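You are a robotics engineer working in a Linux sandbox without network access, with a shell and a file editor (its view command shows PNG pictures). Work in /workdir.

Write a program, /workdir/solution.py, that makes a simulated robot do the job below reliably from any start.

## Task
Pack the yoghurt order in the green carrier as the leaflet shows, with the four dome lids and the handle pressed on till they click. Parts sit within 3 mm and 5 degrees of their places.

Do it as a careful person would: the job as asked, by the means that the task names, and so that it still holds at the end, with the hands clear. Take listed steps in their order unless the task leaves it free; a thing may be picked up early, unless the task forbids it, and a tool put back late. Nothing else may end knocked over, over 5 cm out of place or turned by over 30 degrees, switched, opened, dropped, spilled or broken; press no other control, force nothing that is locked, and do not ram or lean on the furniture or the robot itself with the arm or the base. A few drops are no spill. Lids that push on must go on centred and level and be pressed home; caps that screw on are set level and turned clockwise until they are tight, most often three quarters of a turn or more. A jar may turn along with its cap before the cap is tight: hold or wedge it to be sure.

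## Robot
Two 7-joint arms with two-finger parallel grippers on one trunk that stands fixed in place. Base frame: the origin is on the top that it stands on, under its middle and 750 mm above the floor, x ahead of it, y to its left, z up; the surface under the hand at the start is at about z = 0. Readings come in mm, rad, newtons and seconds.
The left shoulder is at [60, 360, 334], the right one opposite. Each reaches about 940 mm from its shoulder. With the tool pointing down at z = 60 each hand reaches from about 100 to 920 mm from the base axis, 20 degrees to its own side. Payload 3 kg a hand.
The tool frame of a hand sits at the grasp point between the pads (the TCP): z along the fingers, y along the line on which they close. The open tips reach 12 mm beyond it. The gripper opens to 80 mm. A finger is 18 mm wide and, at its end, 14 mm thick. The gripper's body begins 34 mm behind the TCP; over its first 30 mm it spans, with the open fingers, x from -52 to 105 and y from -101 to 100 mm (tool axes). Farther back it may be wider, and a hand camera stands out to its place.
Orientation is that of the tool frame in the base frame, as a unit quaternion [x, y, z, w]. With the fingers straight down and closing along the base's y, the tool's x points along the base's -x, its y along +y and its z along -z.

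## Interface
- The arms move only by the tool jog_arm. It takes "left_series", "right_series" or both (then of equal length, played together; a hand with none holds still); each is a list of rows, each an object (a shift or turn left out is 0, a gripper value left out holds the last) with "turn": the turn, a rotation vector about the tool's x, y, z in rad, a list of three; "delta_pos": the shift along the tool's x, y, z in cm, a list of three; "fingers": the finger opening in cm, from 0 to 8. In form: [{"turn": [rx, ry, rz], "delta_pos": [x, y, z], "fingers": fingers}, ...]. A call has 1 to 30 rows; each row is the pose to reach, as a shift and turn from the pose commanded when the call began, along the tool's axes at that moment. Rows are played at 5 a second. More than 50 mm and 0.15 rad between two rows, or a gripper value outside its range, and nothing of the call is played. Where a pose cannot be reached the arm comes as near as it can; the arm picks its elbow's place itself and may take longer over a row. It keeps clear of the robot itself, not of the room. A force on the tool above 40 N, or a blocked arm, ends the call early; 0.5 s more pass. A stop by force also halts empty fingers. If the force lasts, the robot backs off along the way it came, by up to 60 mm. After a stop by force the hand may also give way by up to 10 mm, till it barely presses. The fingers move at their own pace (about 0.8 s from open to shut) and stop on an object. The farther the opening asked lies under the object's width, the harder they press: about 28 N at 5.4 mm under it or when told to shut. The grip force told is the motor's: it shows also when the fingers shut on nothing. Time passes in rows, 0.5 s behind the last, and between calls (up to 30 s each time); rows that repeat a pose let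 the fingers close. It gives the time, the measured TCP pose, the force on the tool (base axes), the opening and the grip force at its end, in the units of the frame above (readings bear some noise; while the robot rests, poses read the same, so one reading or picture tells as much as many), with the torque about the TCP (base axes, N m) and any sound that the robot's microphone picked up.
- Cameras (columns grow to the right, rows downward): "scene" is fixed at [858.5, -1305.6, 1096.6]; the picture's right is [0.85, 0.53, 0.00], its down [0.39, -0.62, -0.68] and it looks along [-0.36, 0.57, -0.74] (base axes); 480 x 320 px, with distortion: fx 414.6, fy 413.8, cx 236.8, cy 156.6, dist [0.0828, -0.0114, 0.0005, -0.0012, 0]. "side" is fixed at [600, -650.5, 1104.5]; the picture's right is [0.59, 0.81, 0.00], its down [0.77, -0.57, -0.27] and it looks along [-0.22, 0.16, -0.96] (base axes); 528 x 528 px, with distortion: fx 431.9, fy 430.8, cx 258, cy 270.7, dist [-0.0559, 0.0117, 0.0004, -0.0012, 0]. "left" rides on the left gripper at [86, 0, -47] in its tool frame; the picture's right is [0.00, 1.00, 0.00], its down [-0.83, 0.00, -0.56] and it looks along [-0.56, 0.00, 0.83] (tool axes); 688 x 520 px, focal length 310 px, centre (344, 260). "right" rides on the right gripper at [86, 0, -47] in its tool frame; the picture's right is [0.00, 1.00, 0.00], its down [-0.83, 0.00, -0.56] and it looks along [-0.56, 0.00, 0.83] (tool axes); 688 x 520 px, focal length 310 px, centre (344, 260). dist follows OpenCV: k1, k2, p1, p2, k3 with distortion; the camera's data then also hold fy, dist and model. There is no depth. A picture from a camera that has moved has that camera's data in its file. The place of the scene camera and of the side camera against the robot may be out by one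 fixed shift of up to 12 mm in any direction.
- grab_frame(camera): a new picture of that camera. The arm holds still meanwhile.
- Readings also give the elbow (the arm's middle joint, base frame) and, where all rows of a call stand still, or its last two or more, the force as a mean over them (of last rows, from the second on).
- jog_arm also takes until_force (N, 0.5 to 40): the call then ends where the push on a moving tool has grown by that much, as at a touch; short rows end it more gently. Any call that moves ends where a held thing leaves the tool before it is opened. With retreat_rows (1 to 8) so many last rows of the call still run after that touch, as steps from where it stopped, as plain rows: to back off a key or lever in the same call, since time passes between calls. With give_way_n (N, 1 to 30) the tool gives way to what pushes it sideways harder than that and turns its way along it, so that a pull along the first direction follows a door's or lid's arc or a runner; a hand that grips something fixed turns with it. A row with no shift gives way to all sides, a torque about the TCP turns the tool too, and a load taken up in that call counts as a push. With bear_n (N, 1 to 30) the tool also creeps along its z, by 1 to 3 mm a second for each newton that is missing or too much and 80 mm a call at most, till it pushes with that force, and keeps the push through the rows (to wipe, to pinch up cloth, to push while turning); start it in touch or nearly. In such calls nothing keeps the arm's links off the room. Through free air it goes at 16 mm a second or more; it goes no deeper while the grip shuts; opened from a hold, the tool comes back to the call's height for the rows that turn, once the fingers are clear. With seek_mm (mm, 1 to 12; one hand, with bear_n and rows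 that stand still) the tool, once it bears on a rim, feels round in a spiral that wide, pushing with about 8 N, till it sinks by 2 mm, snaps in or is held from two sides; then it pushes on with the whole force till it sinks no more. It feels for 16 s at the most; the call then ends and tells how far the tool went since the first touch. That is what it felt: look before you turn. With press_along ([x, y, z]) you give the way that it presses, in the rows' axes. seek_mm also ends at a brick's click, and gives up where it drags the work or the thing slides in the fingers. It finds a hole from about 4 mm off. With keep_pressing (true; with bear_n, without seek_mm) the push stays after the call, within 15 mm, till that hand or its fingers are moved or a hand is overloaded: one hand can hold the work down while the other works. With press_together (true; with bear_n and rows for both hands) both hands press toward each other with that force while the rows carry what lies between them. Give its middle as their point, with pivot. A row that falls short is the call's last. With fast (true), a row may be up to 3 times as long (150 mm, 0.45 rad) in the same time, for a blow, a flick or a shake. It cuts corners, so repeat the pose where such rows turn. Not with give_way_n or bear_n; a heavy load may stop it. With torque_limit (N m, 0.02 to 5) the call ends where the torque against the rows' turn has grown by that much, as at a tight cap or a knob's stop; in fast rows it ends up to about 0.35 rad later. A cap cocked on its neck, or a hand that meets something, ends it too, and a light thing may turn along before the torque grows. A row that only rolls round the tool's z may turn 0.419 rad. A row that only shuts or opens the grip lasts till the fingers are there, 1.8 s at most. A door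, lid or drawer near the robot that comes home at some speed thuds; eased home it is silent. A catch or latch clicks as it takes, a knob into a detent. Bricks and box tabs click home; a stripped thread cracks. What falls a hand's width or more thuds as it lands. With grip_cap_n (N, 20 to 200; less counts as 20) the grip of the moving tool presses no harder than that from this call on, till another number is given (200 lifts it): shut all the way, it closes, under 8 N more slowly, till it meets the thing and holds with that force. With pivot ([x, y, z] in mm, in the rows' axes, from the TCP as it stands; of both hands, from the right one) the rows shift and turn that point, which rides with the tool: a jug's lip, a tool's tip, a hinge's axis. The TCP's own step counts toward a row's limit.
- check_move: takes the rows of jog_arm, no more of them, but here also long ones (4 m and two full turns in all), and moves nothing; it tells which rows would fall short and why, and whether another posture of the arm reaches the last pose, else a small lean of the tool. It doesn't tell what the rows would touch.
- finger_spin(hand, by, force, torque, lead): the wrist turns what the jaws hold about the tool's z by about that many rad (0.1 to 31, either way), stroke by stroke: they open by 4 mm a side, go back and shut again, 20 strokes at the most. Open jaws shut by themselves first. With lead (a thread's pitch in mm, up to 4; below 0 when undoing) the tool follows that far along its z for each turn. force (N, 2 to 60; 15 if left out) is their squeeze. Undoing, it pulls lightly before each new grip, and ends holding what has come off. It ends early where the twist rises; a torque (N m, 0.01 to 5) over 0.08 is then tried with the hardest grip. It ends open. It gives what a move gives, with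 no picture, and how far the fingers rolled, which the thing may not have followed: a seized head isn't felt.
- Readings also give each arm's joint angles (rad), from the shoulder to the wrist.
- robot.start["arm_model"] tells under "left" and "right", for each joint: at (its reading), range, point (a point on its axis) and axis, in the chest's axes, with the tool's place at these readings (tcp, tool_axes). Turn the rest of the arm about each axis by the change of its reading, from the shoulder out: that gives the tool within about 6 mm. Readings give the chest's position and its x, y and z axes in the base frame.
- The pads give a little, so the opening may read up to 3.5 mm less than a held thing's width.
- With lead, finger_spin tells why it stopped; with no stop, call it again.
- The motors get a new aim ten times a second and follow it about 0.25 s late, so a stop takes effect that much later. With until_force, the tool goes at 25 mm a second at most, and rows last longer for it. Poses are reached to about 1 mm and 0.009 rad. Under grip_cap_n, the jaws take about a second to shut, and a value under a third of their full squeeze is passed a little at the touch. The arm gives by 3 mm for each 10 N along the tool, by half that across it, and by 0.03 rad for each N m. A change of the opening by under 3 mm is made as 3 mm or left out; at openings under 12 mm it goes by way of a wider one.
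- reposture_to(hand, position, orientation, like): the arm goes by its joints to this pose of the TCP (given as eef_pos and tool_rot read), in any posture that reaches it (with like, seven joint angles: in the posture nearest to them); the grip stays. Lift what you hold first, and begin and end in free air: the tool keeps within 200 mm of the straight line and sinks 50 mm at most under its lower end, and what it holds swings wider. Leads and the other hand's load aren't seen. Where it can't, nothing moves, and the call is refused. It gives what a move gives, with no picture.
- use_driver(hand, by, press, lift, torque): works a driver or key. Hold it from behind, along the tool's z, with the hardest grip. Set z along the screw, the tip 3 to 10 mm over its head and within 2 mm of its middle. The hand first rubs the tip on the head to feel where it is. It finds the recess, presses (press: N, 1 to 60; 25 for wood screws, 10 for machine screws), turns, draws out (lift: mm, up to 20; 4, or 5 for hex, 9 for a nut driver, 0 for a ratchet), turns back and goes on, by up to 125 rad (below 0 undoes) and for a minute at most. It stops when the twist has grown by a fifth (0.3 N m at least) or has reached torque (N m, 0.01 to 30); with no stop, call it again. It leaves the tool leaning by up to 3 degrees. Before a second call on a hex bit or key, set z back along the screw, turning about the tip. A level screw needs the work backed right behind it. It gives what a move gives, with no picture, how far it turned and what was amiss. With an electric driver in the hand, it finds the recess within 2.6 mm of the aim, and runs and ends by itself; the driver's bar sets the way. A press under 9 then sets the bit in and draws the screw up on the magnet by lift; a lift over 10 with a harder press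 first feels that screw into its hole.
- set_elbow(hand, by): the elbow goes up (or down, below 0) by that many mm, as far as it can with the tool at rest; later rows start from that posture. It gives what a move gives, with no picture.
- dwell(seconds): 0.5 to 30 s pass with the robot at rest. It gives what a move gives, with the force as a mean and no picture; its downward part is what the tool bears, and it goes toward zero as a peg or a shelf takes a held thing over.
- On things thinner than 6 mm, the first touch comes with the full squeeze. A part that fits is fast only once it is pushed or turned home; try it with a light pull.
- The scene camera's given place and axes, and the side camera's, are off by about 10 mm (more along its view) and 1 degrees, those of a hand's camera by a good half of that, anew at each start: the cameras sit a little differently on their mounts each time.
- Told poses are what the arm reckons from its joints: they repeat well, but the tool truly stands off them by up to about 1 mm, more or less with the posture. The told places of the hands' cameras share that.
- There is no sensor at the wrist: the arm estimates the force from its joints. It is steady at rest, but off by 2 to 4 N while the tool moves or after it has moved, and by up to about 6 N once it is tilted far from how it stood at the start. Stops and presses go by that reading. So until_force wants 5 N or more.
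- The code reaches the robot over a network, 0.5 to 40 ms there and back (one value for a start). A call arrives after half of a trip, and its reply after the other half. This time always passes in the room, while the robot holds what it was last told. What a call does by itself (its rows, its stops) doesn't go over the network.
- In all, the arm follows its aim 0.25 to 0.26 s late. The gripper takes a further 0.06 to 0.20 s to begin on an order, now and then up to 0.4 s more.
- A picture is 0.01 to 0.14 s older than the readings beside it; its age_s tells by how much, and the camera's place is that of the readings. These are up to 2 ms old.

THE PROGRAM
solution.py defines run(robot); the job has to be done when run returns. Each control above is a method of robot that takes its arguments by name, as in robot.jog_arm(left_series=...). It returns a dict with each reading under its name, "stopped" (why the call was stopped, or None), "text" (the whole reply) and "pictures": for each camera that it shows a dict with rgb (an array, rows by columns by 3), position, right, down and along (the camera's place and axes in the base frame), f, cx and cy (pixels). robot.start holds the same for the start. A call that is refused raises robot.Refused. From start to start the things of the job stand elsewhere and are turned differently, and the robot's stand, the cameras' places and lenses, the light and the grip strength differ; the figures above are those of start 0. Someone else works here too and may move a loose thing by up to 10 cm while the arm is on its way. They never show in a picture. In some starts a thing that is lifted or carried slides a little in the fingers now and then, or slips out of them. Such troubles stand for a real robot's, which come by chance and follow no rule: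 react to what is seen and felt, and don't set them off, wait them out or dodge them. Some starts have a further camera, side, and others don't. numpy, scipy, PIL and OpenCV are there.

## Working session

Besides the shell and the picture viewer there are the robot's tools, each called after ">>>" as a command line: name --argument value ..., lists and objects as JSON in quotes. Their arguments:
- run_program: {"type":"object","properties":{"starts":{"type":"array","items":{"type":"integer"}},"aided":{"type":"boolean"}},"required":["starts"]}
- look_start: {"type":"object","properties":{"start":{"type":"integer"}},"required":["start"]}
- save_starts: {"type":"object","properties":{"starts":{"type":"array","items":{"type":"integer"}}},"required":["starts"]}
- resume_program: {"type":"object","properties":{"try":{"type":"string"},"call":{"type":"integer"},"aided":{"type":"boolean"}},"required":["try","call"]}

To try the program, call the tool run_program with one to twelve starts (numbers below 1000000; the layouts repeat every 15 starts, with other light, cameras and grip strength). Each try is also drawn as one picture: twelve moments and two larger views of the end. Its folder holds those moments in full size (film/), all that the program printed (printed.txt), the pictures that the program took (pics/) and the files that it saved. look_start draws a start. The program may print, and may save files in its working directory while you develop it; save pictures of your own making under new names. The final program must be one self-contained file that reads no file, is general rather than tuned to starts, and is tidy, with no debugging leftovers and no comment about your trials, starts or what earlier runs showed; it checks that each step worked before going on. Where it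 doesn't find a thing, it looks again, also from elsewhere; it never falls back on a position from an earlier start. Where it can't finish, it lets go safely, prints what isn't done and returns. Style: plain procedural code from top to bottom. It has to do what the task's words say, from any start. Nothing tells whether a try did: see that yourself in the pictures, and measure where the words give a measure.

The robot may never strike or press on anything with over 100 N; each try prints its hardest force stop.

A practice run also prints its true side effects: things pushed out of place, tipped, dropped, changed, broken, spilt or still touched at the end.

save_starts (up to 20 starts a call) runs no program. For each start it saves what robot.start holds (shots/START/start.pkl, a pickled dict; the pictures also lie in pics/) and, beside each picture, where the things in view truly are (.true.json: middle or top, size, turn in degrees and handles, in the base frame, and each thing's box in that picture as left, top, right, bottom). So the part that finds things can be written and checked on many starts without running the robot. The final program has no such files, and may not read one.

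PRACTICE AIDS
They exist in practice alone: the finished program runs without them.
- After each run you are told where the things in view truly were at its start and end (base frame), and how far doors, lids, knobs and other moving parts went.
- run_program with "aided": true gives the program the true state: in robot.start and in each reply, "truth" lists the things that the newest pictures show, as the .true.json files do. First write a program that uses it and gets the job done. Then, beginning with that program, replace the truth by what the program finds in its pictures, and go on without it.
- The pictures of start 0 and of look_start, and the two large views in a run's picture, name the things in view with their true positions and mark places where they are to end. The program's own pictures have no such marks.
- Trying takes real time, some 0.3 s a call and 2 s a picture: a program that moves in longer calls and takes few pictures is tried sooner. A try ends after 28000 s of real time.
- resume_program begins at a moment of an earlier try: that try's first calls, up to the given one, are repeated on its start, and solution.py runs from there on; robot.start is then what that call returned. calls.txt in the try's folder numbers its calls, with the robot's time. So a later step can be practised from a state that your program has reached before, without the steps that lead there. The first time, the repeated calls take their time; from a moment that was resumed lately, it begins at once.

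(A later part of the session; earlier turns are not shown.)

View /workdir/pics/m.png

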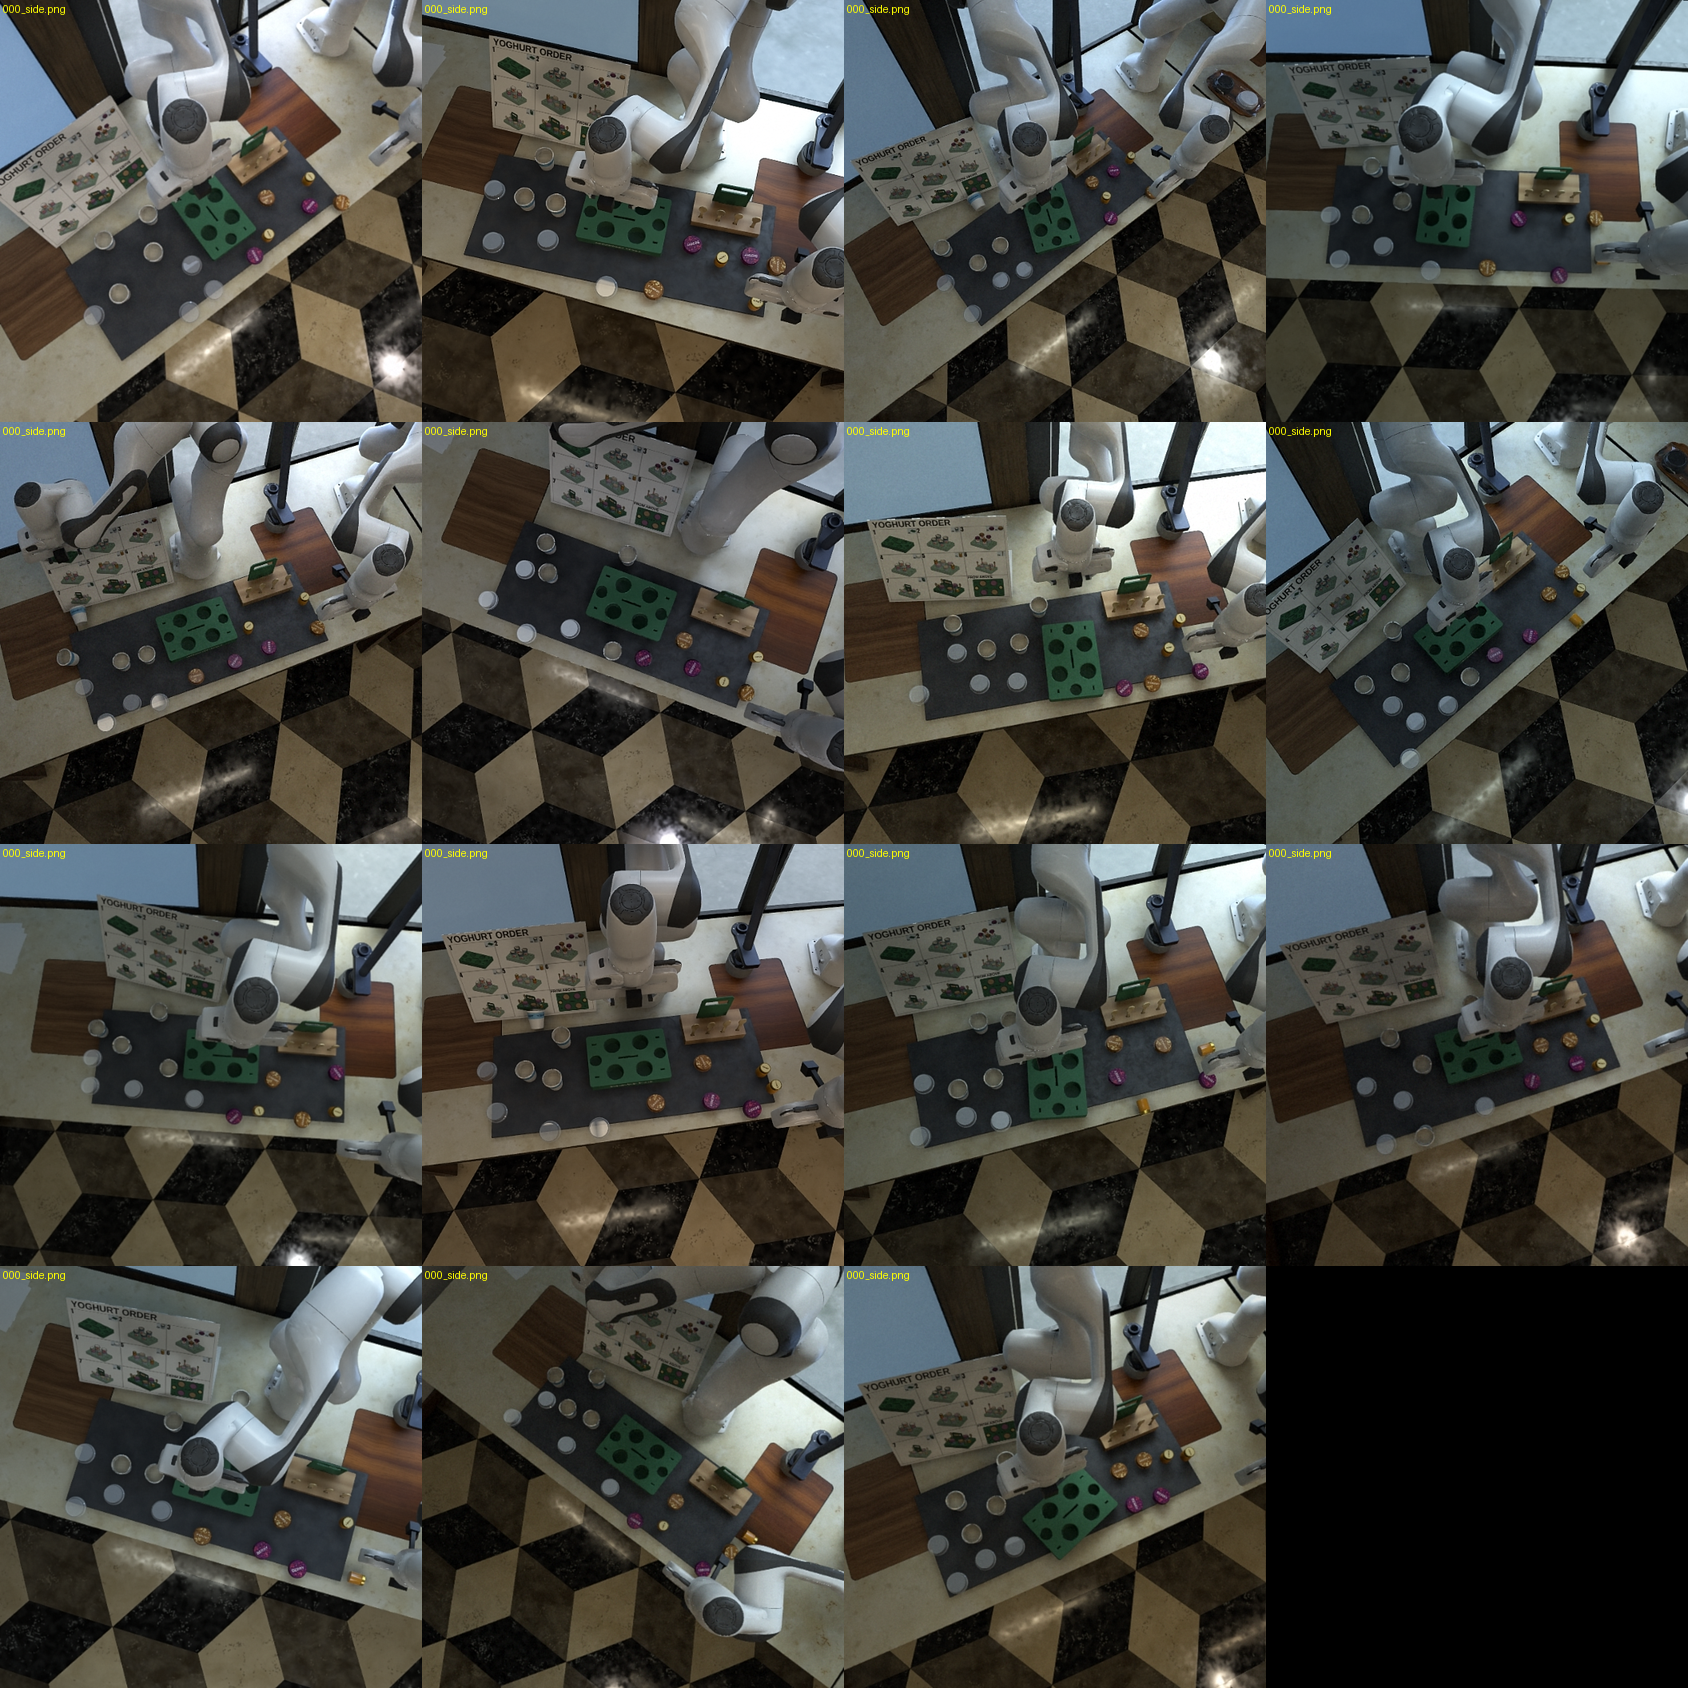

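```bash
cd /workdir; grep travel runs/003_start0/printed.txt | cut -c1-260; cat runs/004_start0/printed.txt | cut -c1-250 | head -150
```

```text
travel [ 440.4 -453.   212.9] err [ 0.   0.2 -0.1] [ 0.03 -0.03  0.11] q [-0.38  0.06  0.19  2.29 -0.12  1.38 -0.13] dq [ 0.01  0.   -0.01 -0.    0.    0.   -0.  ] dt 2.0 real 0.7 None [-1.0, 0.5, -1.8]
travel [ 401.7 -386.   212.9] err [-0.4 -0.3 -0.1] [-0.    0.11  0.07] q [-0.05 -0.21  0.19  2.64 -0.46  1.14 -0.63] dq [-0.01 -0.    0.01  0.   -0.   -0.   -0.  ] dt 1.4 real 0.5 None [-1.6, 1.5, 1.2]
travel [ 401.7 -520.   212.9] err [-0.3 -0.8 -0.2] [ 0.03  0.   -0.27] q [ 0.16 -0.02 -0.72  2.4   0.26  1.31  0.35] dq [-0.07  0.    0.07  0.    0.   -0.   -0.  ] dt 2.2 real 0.8 None [-1.1, 1.6, 0.1]
travel [ 358.9 -476.3  200. ] err [-0.3  0.2  0.1] [ 0.16 -0.17 -0.01] q [-0.47 -0.43  0.    2.89  0.35  0.8   1.02] dq [ 0.   -0.   -0.01  0.    0.    0.   -0.  ] dt 1.9 real 0.6 None [0.0, 0.1, 0.9]
travel [ 358.9 -429.7  200. ] err [ 0. -0.  0.] [0.05 0.26 0.03] q [-0.14 -0.57 -0.02  3.03 -0.43  0.65 -1.56] dq [ 0.02  0.   -0.02 -0.   -0.01  0.01  0.01] dt 4.2 real 1.7 None [-1.1, 3.0, -0.7]
travel [ 367.3 -453.8  200. ] err [ 0.  -0.1 -0.2] [0.02 0.23 0.02] q [-0.25 -0.48 -0.06  2.94 -0.04  0.69 -3.23] dq [-0.01  0.    0.01 -0.    0.01  0.   -0.01] dt 2.9 real 1.1 None [-1.7, 2.2, 1.7]
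travel [ 375.8 -453.   200. ] err [ 0.1 -0.5  0.3] [-0.1  -0.02  0.12] q [-0.26 -0.36 -0.    2.8  -0.06  0.87 -0.22] dq [-0.01  0.    0.01 -0.    0.    0.   -0.01] dt 4.7 real 1.6 None [-0.5, 1.6, 0.7]
travel [ 481.8 -521.6  221.7] err [0.3 0.2 0.1] [ 0.02 -0.06  0.19] q [-0.39  0.4  -0.02  1.84  0.09  1.78  0.09] dq [ 0.04  0.   -0.04 -0.    0.01  0.   -0.01] dt 2.2 real 0.7 None [-1.6, 2.0, 0.1]
travel [ 471.7 -498.   200. ] err [-0.1  0.  -0.3] [-0.14  0.19 -0.08] q [-0.18  0.19 -0.08  2.16 -0.14  1.37 -0.2 ] dq [ 0.01  0.   -0.01 -0.   -0.    0.    0.  ] dt 1.3 real 0.4 None [-1.0, 1.1, -1.1]
travel [ 525.4 -453.   200. ] err [ 0.6  0.2 -0.2] [ 0.11 -0.06 -0.03] q [-0.13  0.3  -0.03  1.99 -0.08  1.44 -0.13] dq [ 0.01 -0.   -0.01 -0.    0.   -0.   -0.01] dt 1.1 real 0.4 None [-1.3, 2.5, 1.1]
travel [ 463. -417.  200.] err [-0.5 -0.1  0.2] [ 0.02 -0.25 -0.06] q [-0.09 -0.2  -0.01  2.69 -0.29  0.66 -1.44] dq [-0.01 -0.    0.01  0.    0.   -0.    0.  ] dt 2.5 real 0.8 None [-0.3, 1.3, 0.4]
travel [ 404.  -826.9  200. ] err [-0.1 -0.5  0.1] [ 0.1   0.15 -0.09] q [-0.95  0.22  0.02  2.2  -0.2   0.6   0.8 ] dq [ 0.07 -0.   -0.07 -0.    0.02  0.   -0.02] dt 3.7 real 1.4 None [-2.2, 3.8, 1.4]
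travel [ 470.2 -824.   200. ] err [-0.2  0.3  0.3] [-0.08 -0.06  0.14] q [-0.72  0.63 -0.    1.49 -0.38  1.5  -0.61] dq [-0.01 -0.    0.01  0.   -0.01 -0.    0.  ] dt 2.6 real 0.8 None [-2.3, 2.5, -0.3]
travel [ 479.6 -586.6  200. ] err [-0.3 -0.1  0.2] [-0.18 -0.1   0.04] q [-0.6  -0.07  0.1   2.63 -0.2   0.34  0.47] dq [ 0.05 -0.   -0.05  0.   -0.01 -0.    0.01] dt 2.5 real 0.8 None [-1.0, -0.2, 1.7]
travel [ 538.2 -621.8  200. ] err [ 0.4 -0.1 -0.5] [0.17 0.01 0.02] q [-0.57  0.51  0.08  1.67 -0.02  1.56  0.04] dq [ 0.01  0.   -0.02 -0.    0.01  0.   -0.01] dt 2.4 real 0.9 None [-1.2, 2.1, -0.6]
travel [ 425.8 -271.8  200. ] err [ 0.4 -0.1 -0.2] [-0.05 -0.   -0.06] q [ 0.16 -0.17  0.04  2.6   0.12  0.96 -2.85] dq [-0.02  0.    0.02 -0.    0.    0.   -0.  ] dt 4.6 real 1.4 None [0.6, 1.1, 0.5]
travel [ 452.8 -215.8  200. ] err [-0.1  0.1  0.1] [0.05 0.01 0.09] q [ 0.46  0.1   0.02  2.28 -0.32  1.29 -0.39] dq [-0.02 -0.    0.02  0.   -0.    0.    0.  ] dt 4.0 real 1.2 None [0.7, 2.8, -0.7]
travel [ 527.7 -347.9  200. ] err [ 0.2  0.1 -0.2] [ 0.03  0.05 -0.25] q [-1.3   0.41  1.42  2.29 -0.61  1.12 -3.33] dq [-0.    0.01  0.   -0.   -0.01  0.01  0.01] dt 4.7 real 1.5 None [0.0, 1.9, 0.8]
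travel [ 350.8 -218.9  220.7] err [0.2 0.3 0.5] [-0.01  0.11  0.17] q [-0.33 -0.51  0.74  2.74  0.51  1.11 -2.97] dq [ 0.02  0.01 -0.02 -0.   -0.01 -0.    0.01] dt 2.3 real 0.7 None [0.0, 1.6, -1.1]
travel [ 319.5 -243.8  224.7] err [0.1 0.2 0.5] [-0.11 -0.25 -0.25] q [-0.31 -0.85  0.73  2.94  0.78  1.12 -2.33] dq [ 0.05  0.03 -0.05  0.01 -0.04 -0.03  0.04] dt 1.7 real 0.6 None [-1.1, 2.3, 0.4]
travel [ 325.5 -165.8  220.9] err [ 0.1 -0.2  0.2] [-0.13  0.27 -0.02] q [ 0.06 -0.31  0.65  2.62  0.02  1.18 -0.41] dq [ 0.02  0.01 -0.02 -0.   -0.01  0.    0.01] dt 3.2 real 1.1 None [-0.5, 1.2, -0.8]
go left [500. 150. 300.] err [ 0.5 -1.   0.5] [0. 0. 0.] F [-0.5, -0.7, 1.3] gap 79.9 0.1 t 2.3 None []
go left [500.  20. 200.] err [-0.6  1.  -0.5] [-0.  0.  0.] F [-5.2, -2.8, 2.9] gap 79.9 0.0 t 6.6 None []
travel [ 500. -250.  250.] err [-0.1  0.   0.2] [ 0.11 -0.23  0.05] q [ 0.3  -0.17 -0.06  2.49 -0.01  0.82 -2.85] dq [ 0.   -0.   -0.    0.   -0.   -0.01 -0.  ] dt 3.9 real 1.3 None [-1.0, 1.8, 0.8]
travel [ 500. -220.  250.] err [ 0.5 -0.1 -0.1] [ 0.    0.16 -0.08] q [ 0.39 -0.14 -0.08  2.46 -0.02  0.82 -1.25] dq [ 0.01  0.   -0.01 -0.   -0.    0.01  0.  ] dt 2.9 real 0.8 None [-0.8, 1.4, 0.1]
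travel [ 404.2 -823.8  200. ] err [ 0.1 -0.5  0.1] [ 0.    0.23 -0.18] q [ 0.16  0.6  -1.18  2.06  0.7   0.96  1.78] dq [ 0.02  0.03 -0.03 -0.01  0.03  0.02 -0.02] dt 4.7 real 1.4 None [-0.8, 0.5, -0.7]
go right [ 404.2 -823.8   96. ] err [0.  0.2 0.3] [-0.   -0.23 -0.06] F [-0.9, 1.3, 0.7] gap 79.9 0.0 t 19.3 None []
go right [ 404.2 -823.8   56. ] err [ 0.3  0.  -0.4] [-0.   -0.11  0.28] F [-1.5, 1.4, 2.4] gap 79.9 0.0 t 20.4 None []
   pos [404.5, -823.7, 55.5] F [-1.5, 1.5, 2.4] T [-0.12, -0.12, -0.01] gap 53.4 16.7 stop None [] ["right joints allow a turn about the tool's z of", 'pictures']
go right [ 404.2 -823.8  200. ] err [-0.2  0.5  0.2] [ 0.01  0.34 -0.29] F [1.7, 2.1, -0.6] gap 53.4 16.8 t 24.1 None []
   pos [404.0, -823.3, 200.2] F [1.7, 2.1, -0.6] T [-0.22, 0.11, -0.08] gap 53.4 16.8 stop None [] ["right joints allow a turn about the tool's z of", 'pictures']
travel [ 500. -150.  270.] err [-0.5 -0.2 -0.1] [-0.01 -0.34 -0.06] q [ 0.45 -0.1  -0.01  2.36 -0.    0.88 -2.66] dq [ 0.04 -0.   -0.04  0.   -0.01 -0.01  0.01] dt 6.6 real 3.1 None [-2.5, -0.5, 0.6]
travel [ 408.5 -408.   200. ] err [0.6 0.7 0.4] [-0.23  0.   -0.18] q [-0.12 -0.37 -0.02  2.85 -0.01  0.66 -3.23] dq [ 0.03  0.   -0.03 -0.   -0.02  0.    0.02] dt 2.4 real 1.1 None [-0.8, 2.2, 1.1]
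go right [ 408.5 -408.   100. ] err [-0.7  0.3 -0.3] [0.35 0.11 0.17] F [-2.7, 2.1, 0.4] gap 53.4 17.1 t 35.0 None []
go right [ 408.5 -408.   100. ] err [-0.1 -0.4  0.5] [-0.12 -0.23  0.17] F [-2.3, 2.2, -0.9] gap 53.4 16.3 t 35.7 None []
   pos [408.4, -408.4, 100.5] F [-2.3, 2.2, -0.9] T [-0.28, -0.25, -0.04] gap 53.4 16.3 stop None [] ["right joints allow a turn about the tool's z of", 'pictures']
go right [ 408.5 -408.    50. ] err [ 0.3 -0.5  9.3] [-0.12 -0.23 -0.29] F [-3.0, 0.7, 1.6] gap 53.0 16.7 t 39.3 stopped in row 16 (right hand): the force on the tool changed by as much as was asked; the commanded pose now lies on the row's line, as 
   pos [408.8, -408.5, 59.3] F [-3.0, 0.7, 1.6] T [-0.06, -0.19, 0.18] gap 53.0 16.7 stop stopped in row 16 (right hand): the force on the tool changed by as much as was asked; the commanded pose now lies on the row's line, as far along as the tool g
   pos [408.9, -408.5, 59.3] F [-2.5, 0.5, 1.0] T [-0.09, -0.2, 0.18] gap 53.0 16.4 stop None [] ['pictures']
   pos [408.9, -408.6, 59.2] F [-1.8, 0.7, -0.1] T [-0.01, -0.19, 0.0] gap 75.1 0.0 stop None [] ["right joints allow a turn about the tool's z of", 'pictures']
go right [ 408.5 -408.   200. ] err [-0.6  1.6  0.5] [-0.46  0.01  0.05] F [-0.8, 1.0, 2.1] gap 75.1 0.0 t 43.1 None []
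travel [ 524.1 -350.4  200. ] err [ 0.1  0.2 -0.1] [-0.34  0.12 -0.06] q [-0.08 -0.04  0.1   2.5   0.01  0.68 -3.09] dq [ 0.09  0.   -0.09 -0.   -0.01  0.    0.01] dt 1.5 real 0.4 None [-1.0, 1.7, 0.0]
go right [ 524.1 -350.4   85. ] err [0.8 0.2 0.1] [ 0.57 -0.12 -0.06] F [-2.3, 1.2, 0.6] gap 50.3 0.0 t 45.7 None []
go right [ 524.1 -350.4   45. ] err [-0.7  0.7  0.3] [-0.11  0.    0.05] F [-0.9, 1.1, 1.0] gap 50.3 0.0 t 46.8 None []
   pos [523.4, -349.7, 45.3] F [-1.0, 1.0, 1.0] T [0.01, -0.24, -0.05] gap 33.3 19.1 stop None [] ["right joints allow a turn about the tool's z of", 'pictures']
go right [ 524.1 -350.4  200. ] err [-0.1  0.2 -0.5] [-0.11  0.    0.05] F [-0.3, 1.3, 0.0] gap 33.3 18.2 t 49.6 None []
   pos [524.0, -350.2, 199.5] F [-0.3, 1.3, 0.0] T [-0.06, 0.06, 0.0] gap 33.3 18.2 stop None [] ["right joints allow a turn about the tool's z of", 'pictures']
travel [ 500. -150.  270.] err [0.1 0.1 0.2] [-0.11  0.    0.05] q [ 0.45 -0.1  -0.01  2.36 -0.    0.88 -2.66] dq [-0.02 -0.    0.02 -0.   -0.    0.   -0.  ] dt 1.5 real 1.0 None [-2.0, 1.0, -0.1]
travel [ 464.2 -453.3  200. ] err [-0.1 -0.2 -0.3] [-0.12 -0.11  0.05] q [-0.21 -0.18 -0.02  2.66 -0.01  0.66 -3.33] dq [ 0.03 -0.   -0.03  0.   -0.01 -0.    0.01] dt 2.0 real 1.0 None [-0.7, 2.8, -0.5]
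go right [ 464.2 -453.3   85. ] err [-0.1  0.7  0.9] [-0.12 -0.11  0.05] F [-0.5, 2.1, 0.3] gap 33.3 18.7 t 54.2 None []
go right [ 464.2 -453.3   85. ] err [ 0.3 -0.1 -0.5] [0.35 0.22 0.05] F [-1.1, 1.7, 0.5] gap 33.3 18.7 t 54.9 None []
   pos [464.5, -453.4, 84.5] F [-1.1, 1.7, 0.5] T [-0.18, -0.01, -0.03] gap 33.3 18.7 stop None [] ["right joints allow a turn about the tool's z of", 'pictures']
go right [ 464.2 -453.3   40. ] err [-0.5 -0.7 17.4] [0.35 0.22 0.05] F [-1.9, 0.9, 1.7] gap 33.3 18.6 t 57.5 stopped in row 11 (right hand): the force on the tool changed by as much as was asked; the commanded pose now lies on the row's line, as far
   pos [463.7, -454.0, 57.4] F [-1.9, 0.9, 1.7] T [-0.09, -0.2, 0.08] gap 33.3 18.6 stop stopped in row 11 (right hand): the force on the tool changed by as much as was asked; the commanded pose now lies on the row's line, as far along as the tool go
   pos [463.7, -453.8, 57.4] F [-1.9, 1.1, 1.5] T [-0.09, -0.19, 0.08] gap 33.3 19.2 stop None [] ['pictures']
   pos [463.6, -453.7, 57.3] F [-1.9, 1.1, 1.6] T [-0.05, -0.24, 0.02] gap 48.3 0.0 stop None [] ["right joints allow a turn about the tool's z of", 'pictures']
go right [ 464.2 -453.3  200. ] err [ 0.7  0.4 -0.1] [-0.11  0.23 -0.06] F [-1.6, 1.3, 0.7] gap 48.3 0.0 t 61.0 None []
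travel [ 421.4 -270.8  200. ] err [-0.1  0.7  0.3] [-0.12 -0.23 -0.18] q [ 0.21 -0.3   0.03  2.79  0.01  0.66 -2.88] dq [ 0.   -0.   -0.    0.   -0.01 -0.    0.01] dt 1.3 real 0.6 None [-0.3, 2.0, -0.2]
go right [ 421.4 -270.8   65. ] err [-0.9 -0.7 -0.4] [-0.11  0.23  0.28] F [0.2, 2.7, 1.9] gap 75.1 0.1 t 63.6 None []
go right [ 421.4 -270.8   25. ] err [ 0.6  0.  -0.3] [ 0.23 -0.23 -0.06] F [-0.8, 2.3, -0.7] gap 75.1 0.0 t 64.7 None []
   pos [421.9, -270.8, 25.4] F [-0.6, 2.0, -0.1] T [-0.12, -0.11, 0.16] gap 55.4 17.1 stop None [] ["right joints allow a turn about the tool's z of", 'pictures']
go right [ 421.4 -270.8  200. ] err [ 0.   0.1 -0.5] [ 0.01  0.46 -0.06] F [-0.2, -0.1, -0.6] gap 55.4 16.4 t 68.3 None []
   pos [421.4, -270.7, 199.5] F [-0.2, -0.1, -0.6] T [0.04, 0.07, 0.06] gap 55.4 16.4 stop None [] ["right joints allow a turn about the tool's z of", 'pictures']
travel [ 500. -150.  270.] err [0.6 0.1 0.2] [ 0.23 -0.    0.28] q [ 0.45 -0.1  -0.01  2.36 -0.    0.88 -2.66] dq [-0.01 -0.    0.01 -0.    0.   -0.   -0.01] dt 1.5 real 0.7 None [-1.1, 1.2, 0.8]
travel [ 408.5 -408.   200. ] err [0.4 0.7 0.4] [ 0.    0.   -0.06] q [-0.12 -0.37 -0.02  2.85 -0.01  0.66 -3.23] dq [ 0.04  0.   -0.04 -0.   -0.02  0.    0.02] dt 2.4 real 0.9 None [-1.8, 2.5, 0.4]
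go right [ 408.5 -408.   100. ] err [-0.3 -0.2  0.3] [-0.   -0.11 -0.18] F [-1.3, 0.3, 1.0] gap 54.7 14.1 t 73.3 None []
go right [ 408.5 -408.   100. ] err [-0.6  0.  -0.7] [-0.   -0.11  0.4 ] F [-2.2, 0.8, 0.9] gap 54.7 14.7 t 74.7 None []
   pos [407.9, -408.0, 99.3] F [-2.2, 0.8, 0.9] T [-0.05, -0.29, 0.06] gap 54.7 14.7 stop None [] ["right joints allow a turn about the tool's z of", 'pictures']
go right [ 408.5 -408.    70. ] err [ 0.3 -0.6 14.3] [-0.   -0.11  0.05] F [-1.5, 0.4, 1.4] gap 54.7 14.8 t 76.7 stopped in row 7 (right hand): the force on the tool changed by as much as was asked; the commanded pose now lies on the row's line, as f
   pos [408.8, -408.6, 84.3] F [-1.5, 0.4, 1.4] T [0.0, -0.13, 0.18] gap 54.7 14.8 stop stopped in row 7 (right hand): the force on the tool changed by as much as was asked; the commanded pose now lies on the row's line, as far along as the tool got 
   pos [408.7, -408.6, 84.3] F [-1.3, 0.1, 1.6] T [-0.03, -0.12, 0.17] gap 54.7 14.7 stop None [] ['pictures']
   pos [408.7, -408.6, 84.2] F [-1.6, 0.3, 1.2] T [0.0, -0.12, 0.16] gap 64.6 0.1 stop None [] ["right joints allow a turn about the tool's z of", 'pictures']
go right [ 408.5 -408.   200. ] err [0.1 0.  0.5] [0.12 0.34 0.05] F [-0.3, 2.2, 0.1] gap 64.6 0.0 t 79.9 None []
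travel [ 455.5 -598.   200. ] err [ 0.3 -0.4  0.1] [ 0.23 -0.12  0.05] q [ 0.88 -0.29 -1.44  2.49 -0.44  0.74 -3.33] dq [ 0.01 -0.01 -0.01 -0.   -0.01  0.    0.  ] dt 2.9 real 0.8 None [-0.5, 2.7, -0.2]
go right [ 455.5 -598.    62. ] err [-0.6 -0.3 -0.3] [-0.23 -0.11  0.05] F [-0.3, -0.4, 0.9] gap 79.6 0.1 t 84.1 None []
go right [ 455.5 -598.    22. ] err [-0.3 -0.4  1.7] [0.35 0.34 0.17] F [-1.3, -1.0, 4.1] gap 79.6 0.0 t 85.2 None []
   pos [455.3, -597.7, 22.3] F [0.0, 0.1, 0.4] T [0.02, 0.03, 0.05] gap 53.7 14.8 stop None [] ["right joints allow a turn about the tool's z of", 'pictures']
go right [ 455.5 -598.   200. ] err [ 0.6 -0.3 -0.4] [ 0.12  0.23 -0.06] F [0.5, 1.8, 1.3] gap 53.7 14.7 t 88.5 None []
   pos [456.1, -598.3, 199.6] F [0.5, 1.8, 1.3] T [-0.17, 0.05, -0.04] gap 53.7 14.7 stop None [] ["right joints allow a turn about the tool's z of", 'pictures']
travel [ 500. -150.  270.] err [-0.2  0.4  0.1] [-0.   -0.11  0.05] q [ 0.92 -0.11 -0.47  2.36 -0.07  0.89 -2.61] dq [ 0.04 -0.   -0.04  0.   -0.01 -0.    0.01] dt 2.4 real 1.7 None [-0.3, 0.5, 0.6]
travel [ 408.5 -408.   200. ] err [ 0.  -0.5 -0.2] [-0.11  0.23 -0.06] q [ 0.32 -0.42 -0.51  2.84 -0.31  0.69 -3.02] dq [ 0.01  0.   -0.01 -0.   -0.01  0.    0.  ] dt 1.9 real 1.1 None [-1.0, 1.7, 2.2]
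go right [ 408.5 -408.   115. ] err [0.1 1.  0.6] [ 0.23 -0.23 -0.06] F [-0.8, 2.3, 0.7] gap 53.7 15.0 t 93.7 None []
go right [ 408.5 -408.   115. ] err [0.4 0.  0.1] [-0.11  0.23 -0.06] F [-1.9, 0.5, -0.1] gap 53.7 15.1 t 94.4 None []
   pos [408.9, -408.0, 115.1] F [-1.9, 0.5, -0.1] T [-0.09, -0.31, 0.1] gap 53.7 15.1 stop None [] ["right joints allow a turn about the tool's z of", 'pictures']
go right [ 408.5 -408.    70. ] err [ 0.2 -0.5 23.9] [0.   0.11 0.05] F [-0.6, 1.5, 2.4] gap 61.5 17.4 t 96.8 stopped in row 9 (right hand): the force on the tool changed by as much as was asked; the commanded pose now lies on the row's line, as far 
   pos [408.7, -408.5, 93.9] F [-0.6, 1.5, 2.4] T [-0.05, -0.03, 0.07] gap 61.5 17.4 stop stopped in row 9 (right hand): the force on the tool changed by as much as was asked; the commanded pose now lies on the row's line, as far along as the tool go
   pos [408.7, -408.5, 93.8] F [-0.6, 1.7, 1.7] T [-0.07, -0.04, 0.06] gap 61.5 17.2 stop None [] ['pictures']
go right [ 408.7 -408.5   83.8] err [-0.5  0.3  0.3] [-0.11  0.12  0.05] F [-1.1, 1.6, 1.1] gap 61.5 17.9 t 100.3 None []
   pos [408.2, -408.2, 84.1] F [-1.1, 1.6, 1.1] T [-0.05, 0.01, 0.04] gap 61.5 17.9 stop None [] ["right joints allow a turn about the tool's z of", 'pictures']
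go right [ 408.2 -408.2   74.1] err [0.9 0.9 9.1] [ 0.22 -0.46  0.17] F [-1.7, 2.2, 3.1] gap 61.5 18.0 t 102.2 stopped in row 7 (right hand): the force on the tool changed by as much as was asked; the commanded pose now lies on the row's line, as far
   pos [409.1, -407.3, 83.2] F [-1.7, 2.2, 3.1] T [0.08, -0.16, 0.05] gap 61.5 18.0 stop stopped in row 7 (right hand): the force on the tool changed by as much as was asked; the commanded pose now lies on the row's line, as far along as the tool got
go right [ 409.1 -407.3   73.2] err [-0.7 -0.4  8.2] [ 0.22 -0.46 -0.06] F [-0.9, 1.4, 1.7] gap 61.5 17.6 t 104.2 stopped in row 8 (right hand): the force on the tool changed by as much as was asked; the commanded pose now lies on the row's line, as 
   pos [408.4, -407.7, 81.4] F [-0.9, 1.4, 1.7] T [0.0, -0.2, -0.01] gap 61.5 17.6 stop stopped in row 8 (right hand): the force on the tool changed by as much as was asked; the commanded pose now lies on the row's line, as far along as the tool got 
go right [ 408.4 -407.7   71.4] err [ 0.8 -0.6  9. ] [-0.34  0.24  0.17] F [-3.2, 2.4, 2.1] gap 61.5 18.0 t 106.8 stopped in row 10 (right hand): the force on the tool changed by as much as was asked; the commanded pose now lies on the row's line, as
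   pos [409.2, -408.3, 80.4] F [-3.2, 2.4, 2.1] T [-0.02, -0.36, 0.02] gap 61.5 18.0 stop stopped in row 10 (right hand): the force on the tool changed by as much as was asked; the commanded pose now lies on the row's line, as far along as the tool g
   pos [408.3, -408.9, 80.3] F [-3.3, 1.8, 0.7] T [-0.03, -0.34, 0.02] gap 74.5 0.0 stop None [] ["right joints allow a turn about the tool's z of", 'pictures']
go right [ 408. -408.  200.] err [ 0.6  0.1 -0.5] [0.01 0.34 0.05] F [-0.6, 1.1, 0.1] gap 74.5 0.0 t 109.1 None []
travel [ 480. -400.  160.] err [-0.8 -0.4 -0.4] [0.   0.23 0.05] q [ 0.39 -0.06 -0.49  2.65 -0.05  0.54 -3.16] dq [-0.01  0.    0.01 -0.   -0.    0.   -0.  ] dt 2.0 real 0.5 None [-2.9, 1.3, 1.3]
travel [ 450. -280.  130.] err [-0.7 -0.4  0.1] [0.09 0.2  0.29] q [ 1.91 -0.42 -1.71  2.55 -0.8   0.92 -3.33] dq [-0.01 -0.03  0.01 -0.   -0.03  0.02  0.01] dt 3.2 real 0.9 None [0.3, 2.4, -0.4]
go right [ 450. -280.  220.] err [ 0.9  1.  -0.3] [0. 0. 0.] F [-0.2, 1.8, 0.2] gap 74.5 0.0 t 116.0 None []
travel [ 320.  -184.6  200. ] err [ 0.7  0.1 -0.1] [-0.2   0.05  0.06] q [ 1.46 -0.78 -1.02  2.86 -0.73  0.98 -1.99] dq [-0.02  0.03  0.03 -0.    0.04 -0.02 -0.03] dt 2.5 real 0.7 None [-1.7, 0.8, 0.3]
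go right [ 320.  -184.6  134. ] err [-0.5  0.9  0.1] [0.03 0.04 0.05] F [-0.7, 0.4, 1.0] gap 38.8 0.0 t 119.7 None []
go right [ 320.  -184.6   94. ] err [-0.5 -0.6 -0.1] [-0.09  0.05 -0.06] F [-0.8, 0.6, -0.4] gap 31.6 0.1 t 121.6 None []
   pos [319.5, -185.2, 93.9] F [-0.8, 0.6, -0.2] T [-0.07, -0.11, 0.18] gap 22.8 16.8 stop None [] ["right joints allow a turn about the tool's z of", 'pictures']
go right [ 320.  -184.6  200. ] err [ 0.5  0.5 -0.4] [-0.09  0.05 -0.06] F [-1.2, 1.7, 0.2] gap 22.8 16.4 t 125.4 None []
   pos [320.5, -184.1, 199.6] F [-1.2, 1.7, 0.2] T [-0.11, -0.09, 0.08] gap 22.8 16.4 stop None [] ["right joints allow a turn about the tool's z of", 'pictures']
travel [ 500. -150.  270.] err [ 0.2  0.7 -0.3] [ 0.14  0.16 -0.18] q [ 1.45 -0.12 -1.    2.3  -0.07  0.99 -2.61] dq [-0.05  0.01  0.05 -0.    0.02  0.   -0.01] dt 1.8 real 0.9 None [-0.9, -0.1, -0.8]
travel [ 500. -150.  270.] err [ 0.2  0.7 -0.4] [-0.06 -0.1   0.4 ] q [ 1.18 -0.16 -0.75  2.39 -0.04  0.84 -1.11] dq [ 0.  0.  0.  0. -0. -0. -0.] dt 2.8 real 1.4 None [-1.5, 2.0, -0.4]
travel [ 464.  -508.2  200. ] err [-0.2  0.3 -0.3] [-0.21  0.16 -0.28] q [ 0.39 -0.13 -0.74  2.54 -0.16  0.78 -3.33] dq [-0.01  0.    0.01 -0.   -0.    0.    0.01] dt 3.7 real 1.8 None [-0.4, 3.0, 1.6]
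go right [ 464.  -508.2  130. ] err [0.6 1.  0.4] [ 0.15 -0.19  0.16] F [-1.9, 2.7, -0.2] gap 22.8 17.2 t 134.6 None []
go right [ 464.  -508.2  130. ] err [-0.1 -0.3 -0.4] [ 0.15 -0.19  0.16] F [-1.2, 2.4, -0.5] gap 22.8 17.0 t 135.3 None []
   pos [463.9, -508.5, 129.6] F [-1.2, 2.4, -0.5] T [-0.26, -0.18, 0.01] gap 22.8 17.0 stop None [] ["right joints allow a turn about the tool's z of", 'pictures']
go right [ 464.  -508.2   90. ] err [ 0.4 -0.7 33.1] [ 0.15 -0.19  0.16] F [-0.5, 2.0, 2.2] gap 22.8 16.6 t 136.7 stopped in row 4 (right hand): the force on the tool changed by as much as was asked; the commanded pose now lies on the row's line, as 
   pos [464.4, -508.9, 123.1] F [-0.5, 2.0, 2.2] T [-0.09, -0.08, 0.14] gap 22.8 16.6 stop stopped in row 4 (right hand): the force on the tool changed by as much as was asked; the commanded pose now lies on the row's line, as far along as the tool g
   pos [464.4, -508.9, 123.1] F [-0.6, 1.8, 1.9] T [-0.08, -0.07, 0.14] gap 22.8 16.7 stop None [] ['pictures']
   pos [464.3, -508.9, 123.0] F [-0.1, 1.3, 0.8] T [-0.06, 0.05, 0.1] gap 32.0 0.1 stop None [] ["right joints allow a turn about the tool's z of", 'pictures']
go right [ 464.  -508.2  200. ] err [-0.3  0.3  0.9] [-0.08 -0.07  0.17] F [1.2, 0.7, -0.4] gap 32.0 0.0 t 140.2 None []
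travel [ 260.  -209.6  200. ] err [ 63.   17.3 115.9] [14.26 -3.92 45.21] q [-0.28 -1.49  1.19  3.03  1.18  1.54 -1.75] dq [ 0.25  0.6  -0.74 -0.21 -0.54 -0.33 -0.6 ] dt 3.8 real 1.0 stopped (right hand): the arm was blocked (upper arm on something o
go right [ 260.  -209.6  180. ] err [ 62.5  12.7 106.8] [11.71 -2.8  35.45] F [-2.3, 1.1, 0.6] gap 28.9 0.1 t 146.1 stopped in row 3 (right hand): the arm was blocked (upper arm on something outside); the commanded pose is now the measured one []
go right [ 260.  -209.6  140. ] err [52.4  7.6 94.3] [ 7.68 -1.14 23.19] F [-0.2, 0.8, -0.3] gap 28.9 0.1 t 149.1 stopped in row 6 (right hand): the arm was blocked (upper arm on something outside); the commanded pose is now the measured one []
   pos [312.4, -201.9, 234.3] F [-0.1, 0.9, -0.3] T [0.08, -0.04, 0.09] gap 0.0 18.4 stop None ['hardest press of base, trunk or arm so far: 122 N', 'stops so far: 3'] ["right joints allow a turn about the tool's z of", 'hardest press of base, trunk 
go right [ 260.  -209.6  200. ] err [38.3  4.  22.8] [ 5.86 -0.65 16.52] F [-1.8, 2.7, 0.4] gap 0.0 18.3 t 152.1 stopped in row 3 (right hand): the arm was blocked (upper arm on something outside); the commanded pose is now the measured one []
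   pos [298.3, -205.6, 222.8] F [-1.8, 2.7, 0.4] T [-0.22, -0.23, 0.07] gap 0.0 18.3 stop stopped in row 3 (right hand): the arm was blocked (upper arm on something outside); the commanded pose is now the measured one ['the right upper arm leant on s
travel [ 500. -220.  300.] err [-0.1  0.7  0.2] [-0.11  0.12  0.05] q [ 0.05 -0.23  0.25  2.4   0.07  0.96 -2.85] dq [ 0.02  0.   -0.02 -0.   -0.01  0.    0.  ] dt 2.2 real 0.6 None [-1.2, 2.3, 0.2]
travel [ 500. -220.  300.] err [-0.3  0.4 -0.5] [0.08 0.08 0.  ] q [ 0.13 -0.22  0.17  2.4   0.05  0.96 -1.3 ] dq [-0.06 -0.    0.06  0.    0.02  0.   -0.01] dt 2.8 real 0.8 None [0.3, 2.6, 1.2]
travel [ 363.3 -452.7  200. ] err [-0.1  0.5 -0.2] [-0.   -0.32  0.14] q [-0.31 -0.5   0.02  2.95  0.01  0.69 -1.87] dq [ 0.03 -0.   -0.03  0.   -0.02 -0.01  0.02] dt 1.6 real 0.5 None [-0.5, 2.9, 2.1]
go right [ 363.3 -452.7  135. ] err [-0.2 -0.1  0.1] [ 0.    0.32 -0.02] F [0.3, 1.9, 0.5] gap 0.0 18.4 t 164.4 None []
   pos [363.1, -452.8, 135.1] F [0.3, 1.9, 0.5] T [-0.33, 0.08, 0.02] gap 0.0 18.4 stop None ['hardest press of base, trunk or arm so far: 122 N', 'stops so far: 4'] ["right joints allow a turn about the tool's z of", 'hardest press of base, trunk or
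go right [ 363.1 -452.8  125.1] err [-0.2 -0.2  0.6] [ 0.    0.32 -0.02] F [-1.1, 0.6, 1.1] gap 0.0 18.2 t 166.9 None []
   pos [362.9, -453.0, 125.7] F [-1.1, 0.6, 1.1] T [-0.09, -0.01, -0.01] gap 0.0 18.2 stop None ['hardest press of base, trunk or arm so far: 122 N', 'stops so far: 4'] ["right joints allow a turn about the tool's z of", 'hardest press of base, trunk
go right [ 362.9 -453.   115.7] err [ 0.4  0.1 -0.7] [-0.08 -0.08 -0.02] F [-0.4, 1.0, 1.5] gap 0.0 18.2 t 169.4 None []
   pos [363.3, -452.9, 115.0] F [-0.4, 1.0, 1.5] T [-0.1, -0.21, 0.02] gap 0.0 18.2 stop None ['hardest press of base, trunk or arm so far: 122 N', 'stops so far: 4'] ["right joints allow a turn about the tool's z of", 'hardest press of base, trunk o
go right [ 363.3 -452.9  105. ] err [0.1 0.  0.4] [-0.08 -0.08 -0.02] F [-0.3, 1.9, 0.8] gap 0.0 18.0 t 171.9 None []
   pos [363.4, -452.9, 105.4] F [-0.3, 1.9, 0.8] T [-0.2, -0.06, 0.14] gap 0.0 18.0 stop None ['hardest press of base, trunk or arm so far: 122 N', 'stops so far: 4'] ["right joints allow a turn about the tool's z of", 'hardest press of base, trunk o
go right [ 363.4 -452.9   95.4] err [-0.3 -0.2  0.1] [-0.08 -0.08 -0.02] F [1.2, -0.1, 0.1] gap 0.0 18.3 t 174.4 None []
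   pos [363.1, -453.1, 95.5] F [1.2, -0.1, 0.1] T [0.02, 0.07, -0.03] gap 0.0 18.3 stop None ['hardest press of base, trunk or arm so far: 122 N', 'stops so far: 4'] ["right joints allow a turn about the tool's z of", 'hardest press of base, trunk or
   pos [363.1, -453.1, 95.5] F [1.1, -0.1, 0.1] T [0.03, 0.05, -0.02] gap 29.9 0.1 stop None ['hardest press of base, trunk or arm so far: 122 N', 'stops so far: 4'] ["right joints allow a turn about the tool's z of", 'hardest press of base, trunk or
go right [ 363.3 -452.7  220. ] err [-0.3 -0.8 -0.2] [ 0.16 -0.16 -0.02] F [-1.4, 0.5, -1.0] gap 29.9 0.0 t 176.8 None []
travel [ 480. -400.  220.] err [ 0.1 -0.4 -0.2] [0.12 0.23 0.05] q [-0.13 -0.2   0.04  2.62  0.01  0.72 -3.21] dq [ 0.06  0.   -0.06 -0.   -0.02  0.01  0.01] dt 2.6 real 0.7 None [-0.8, 2.0, 1.0]
```

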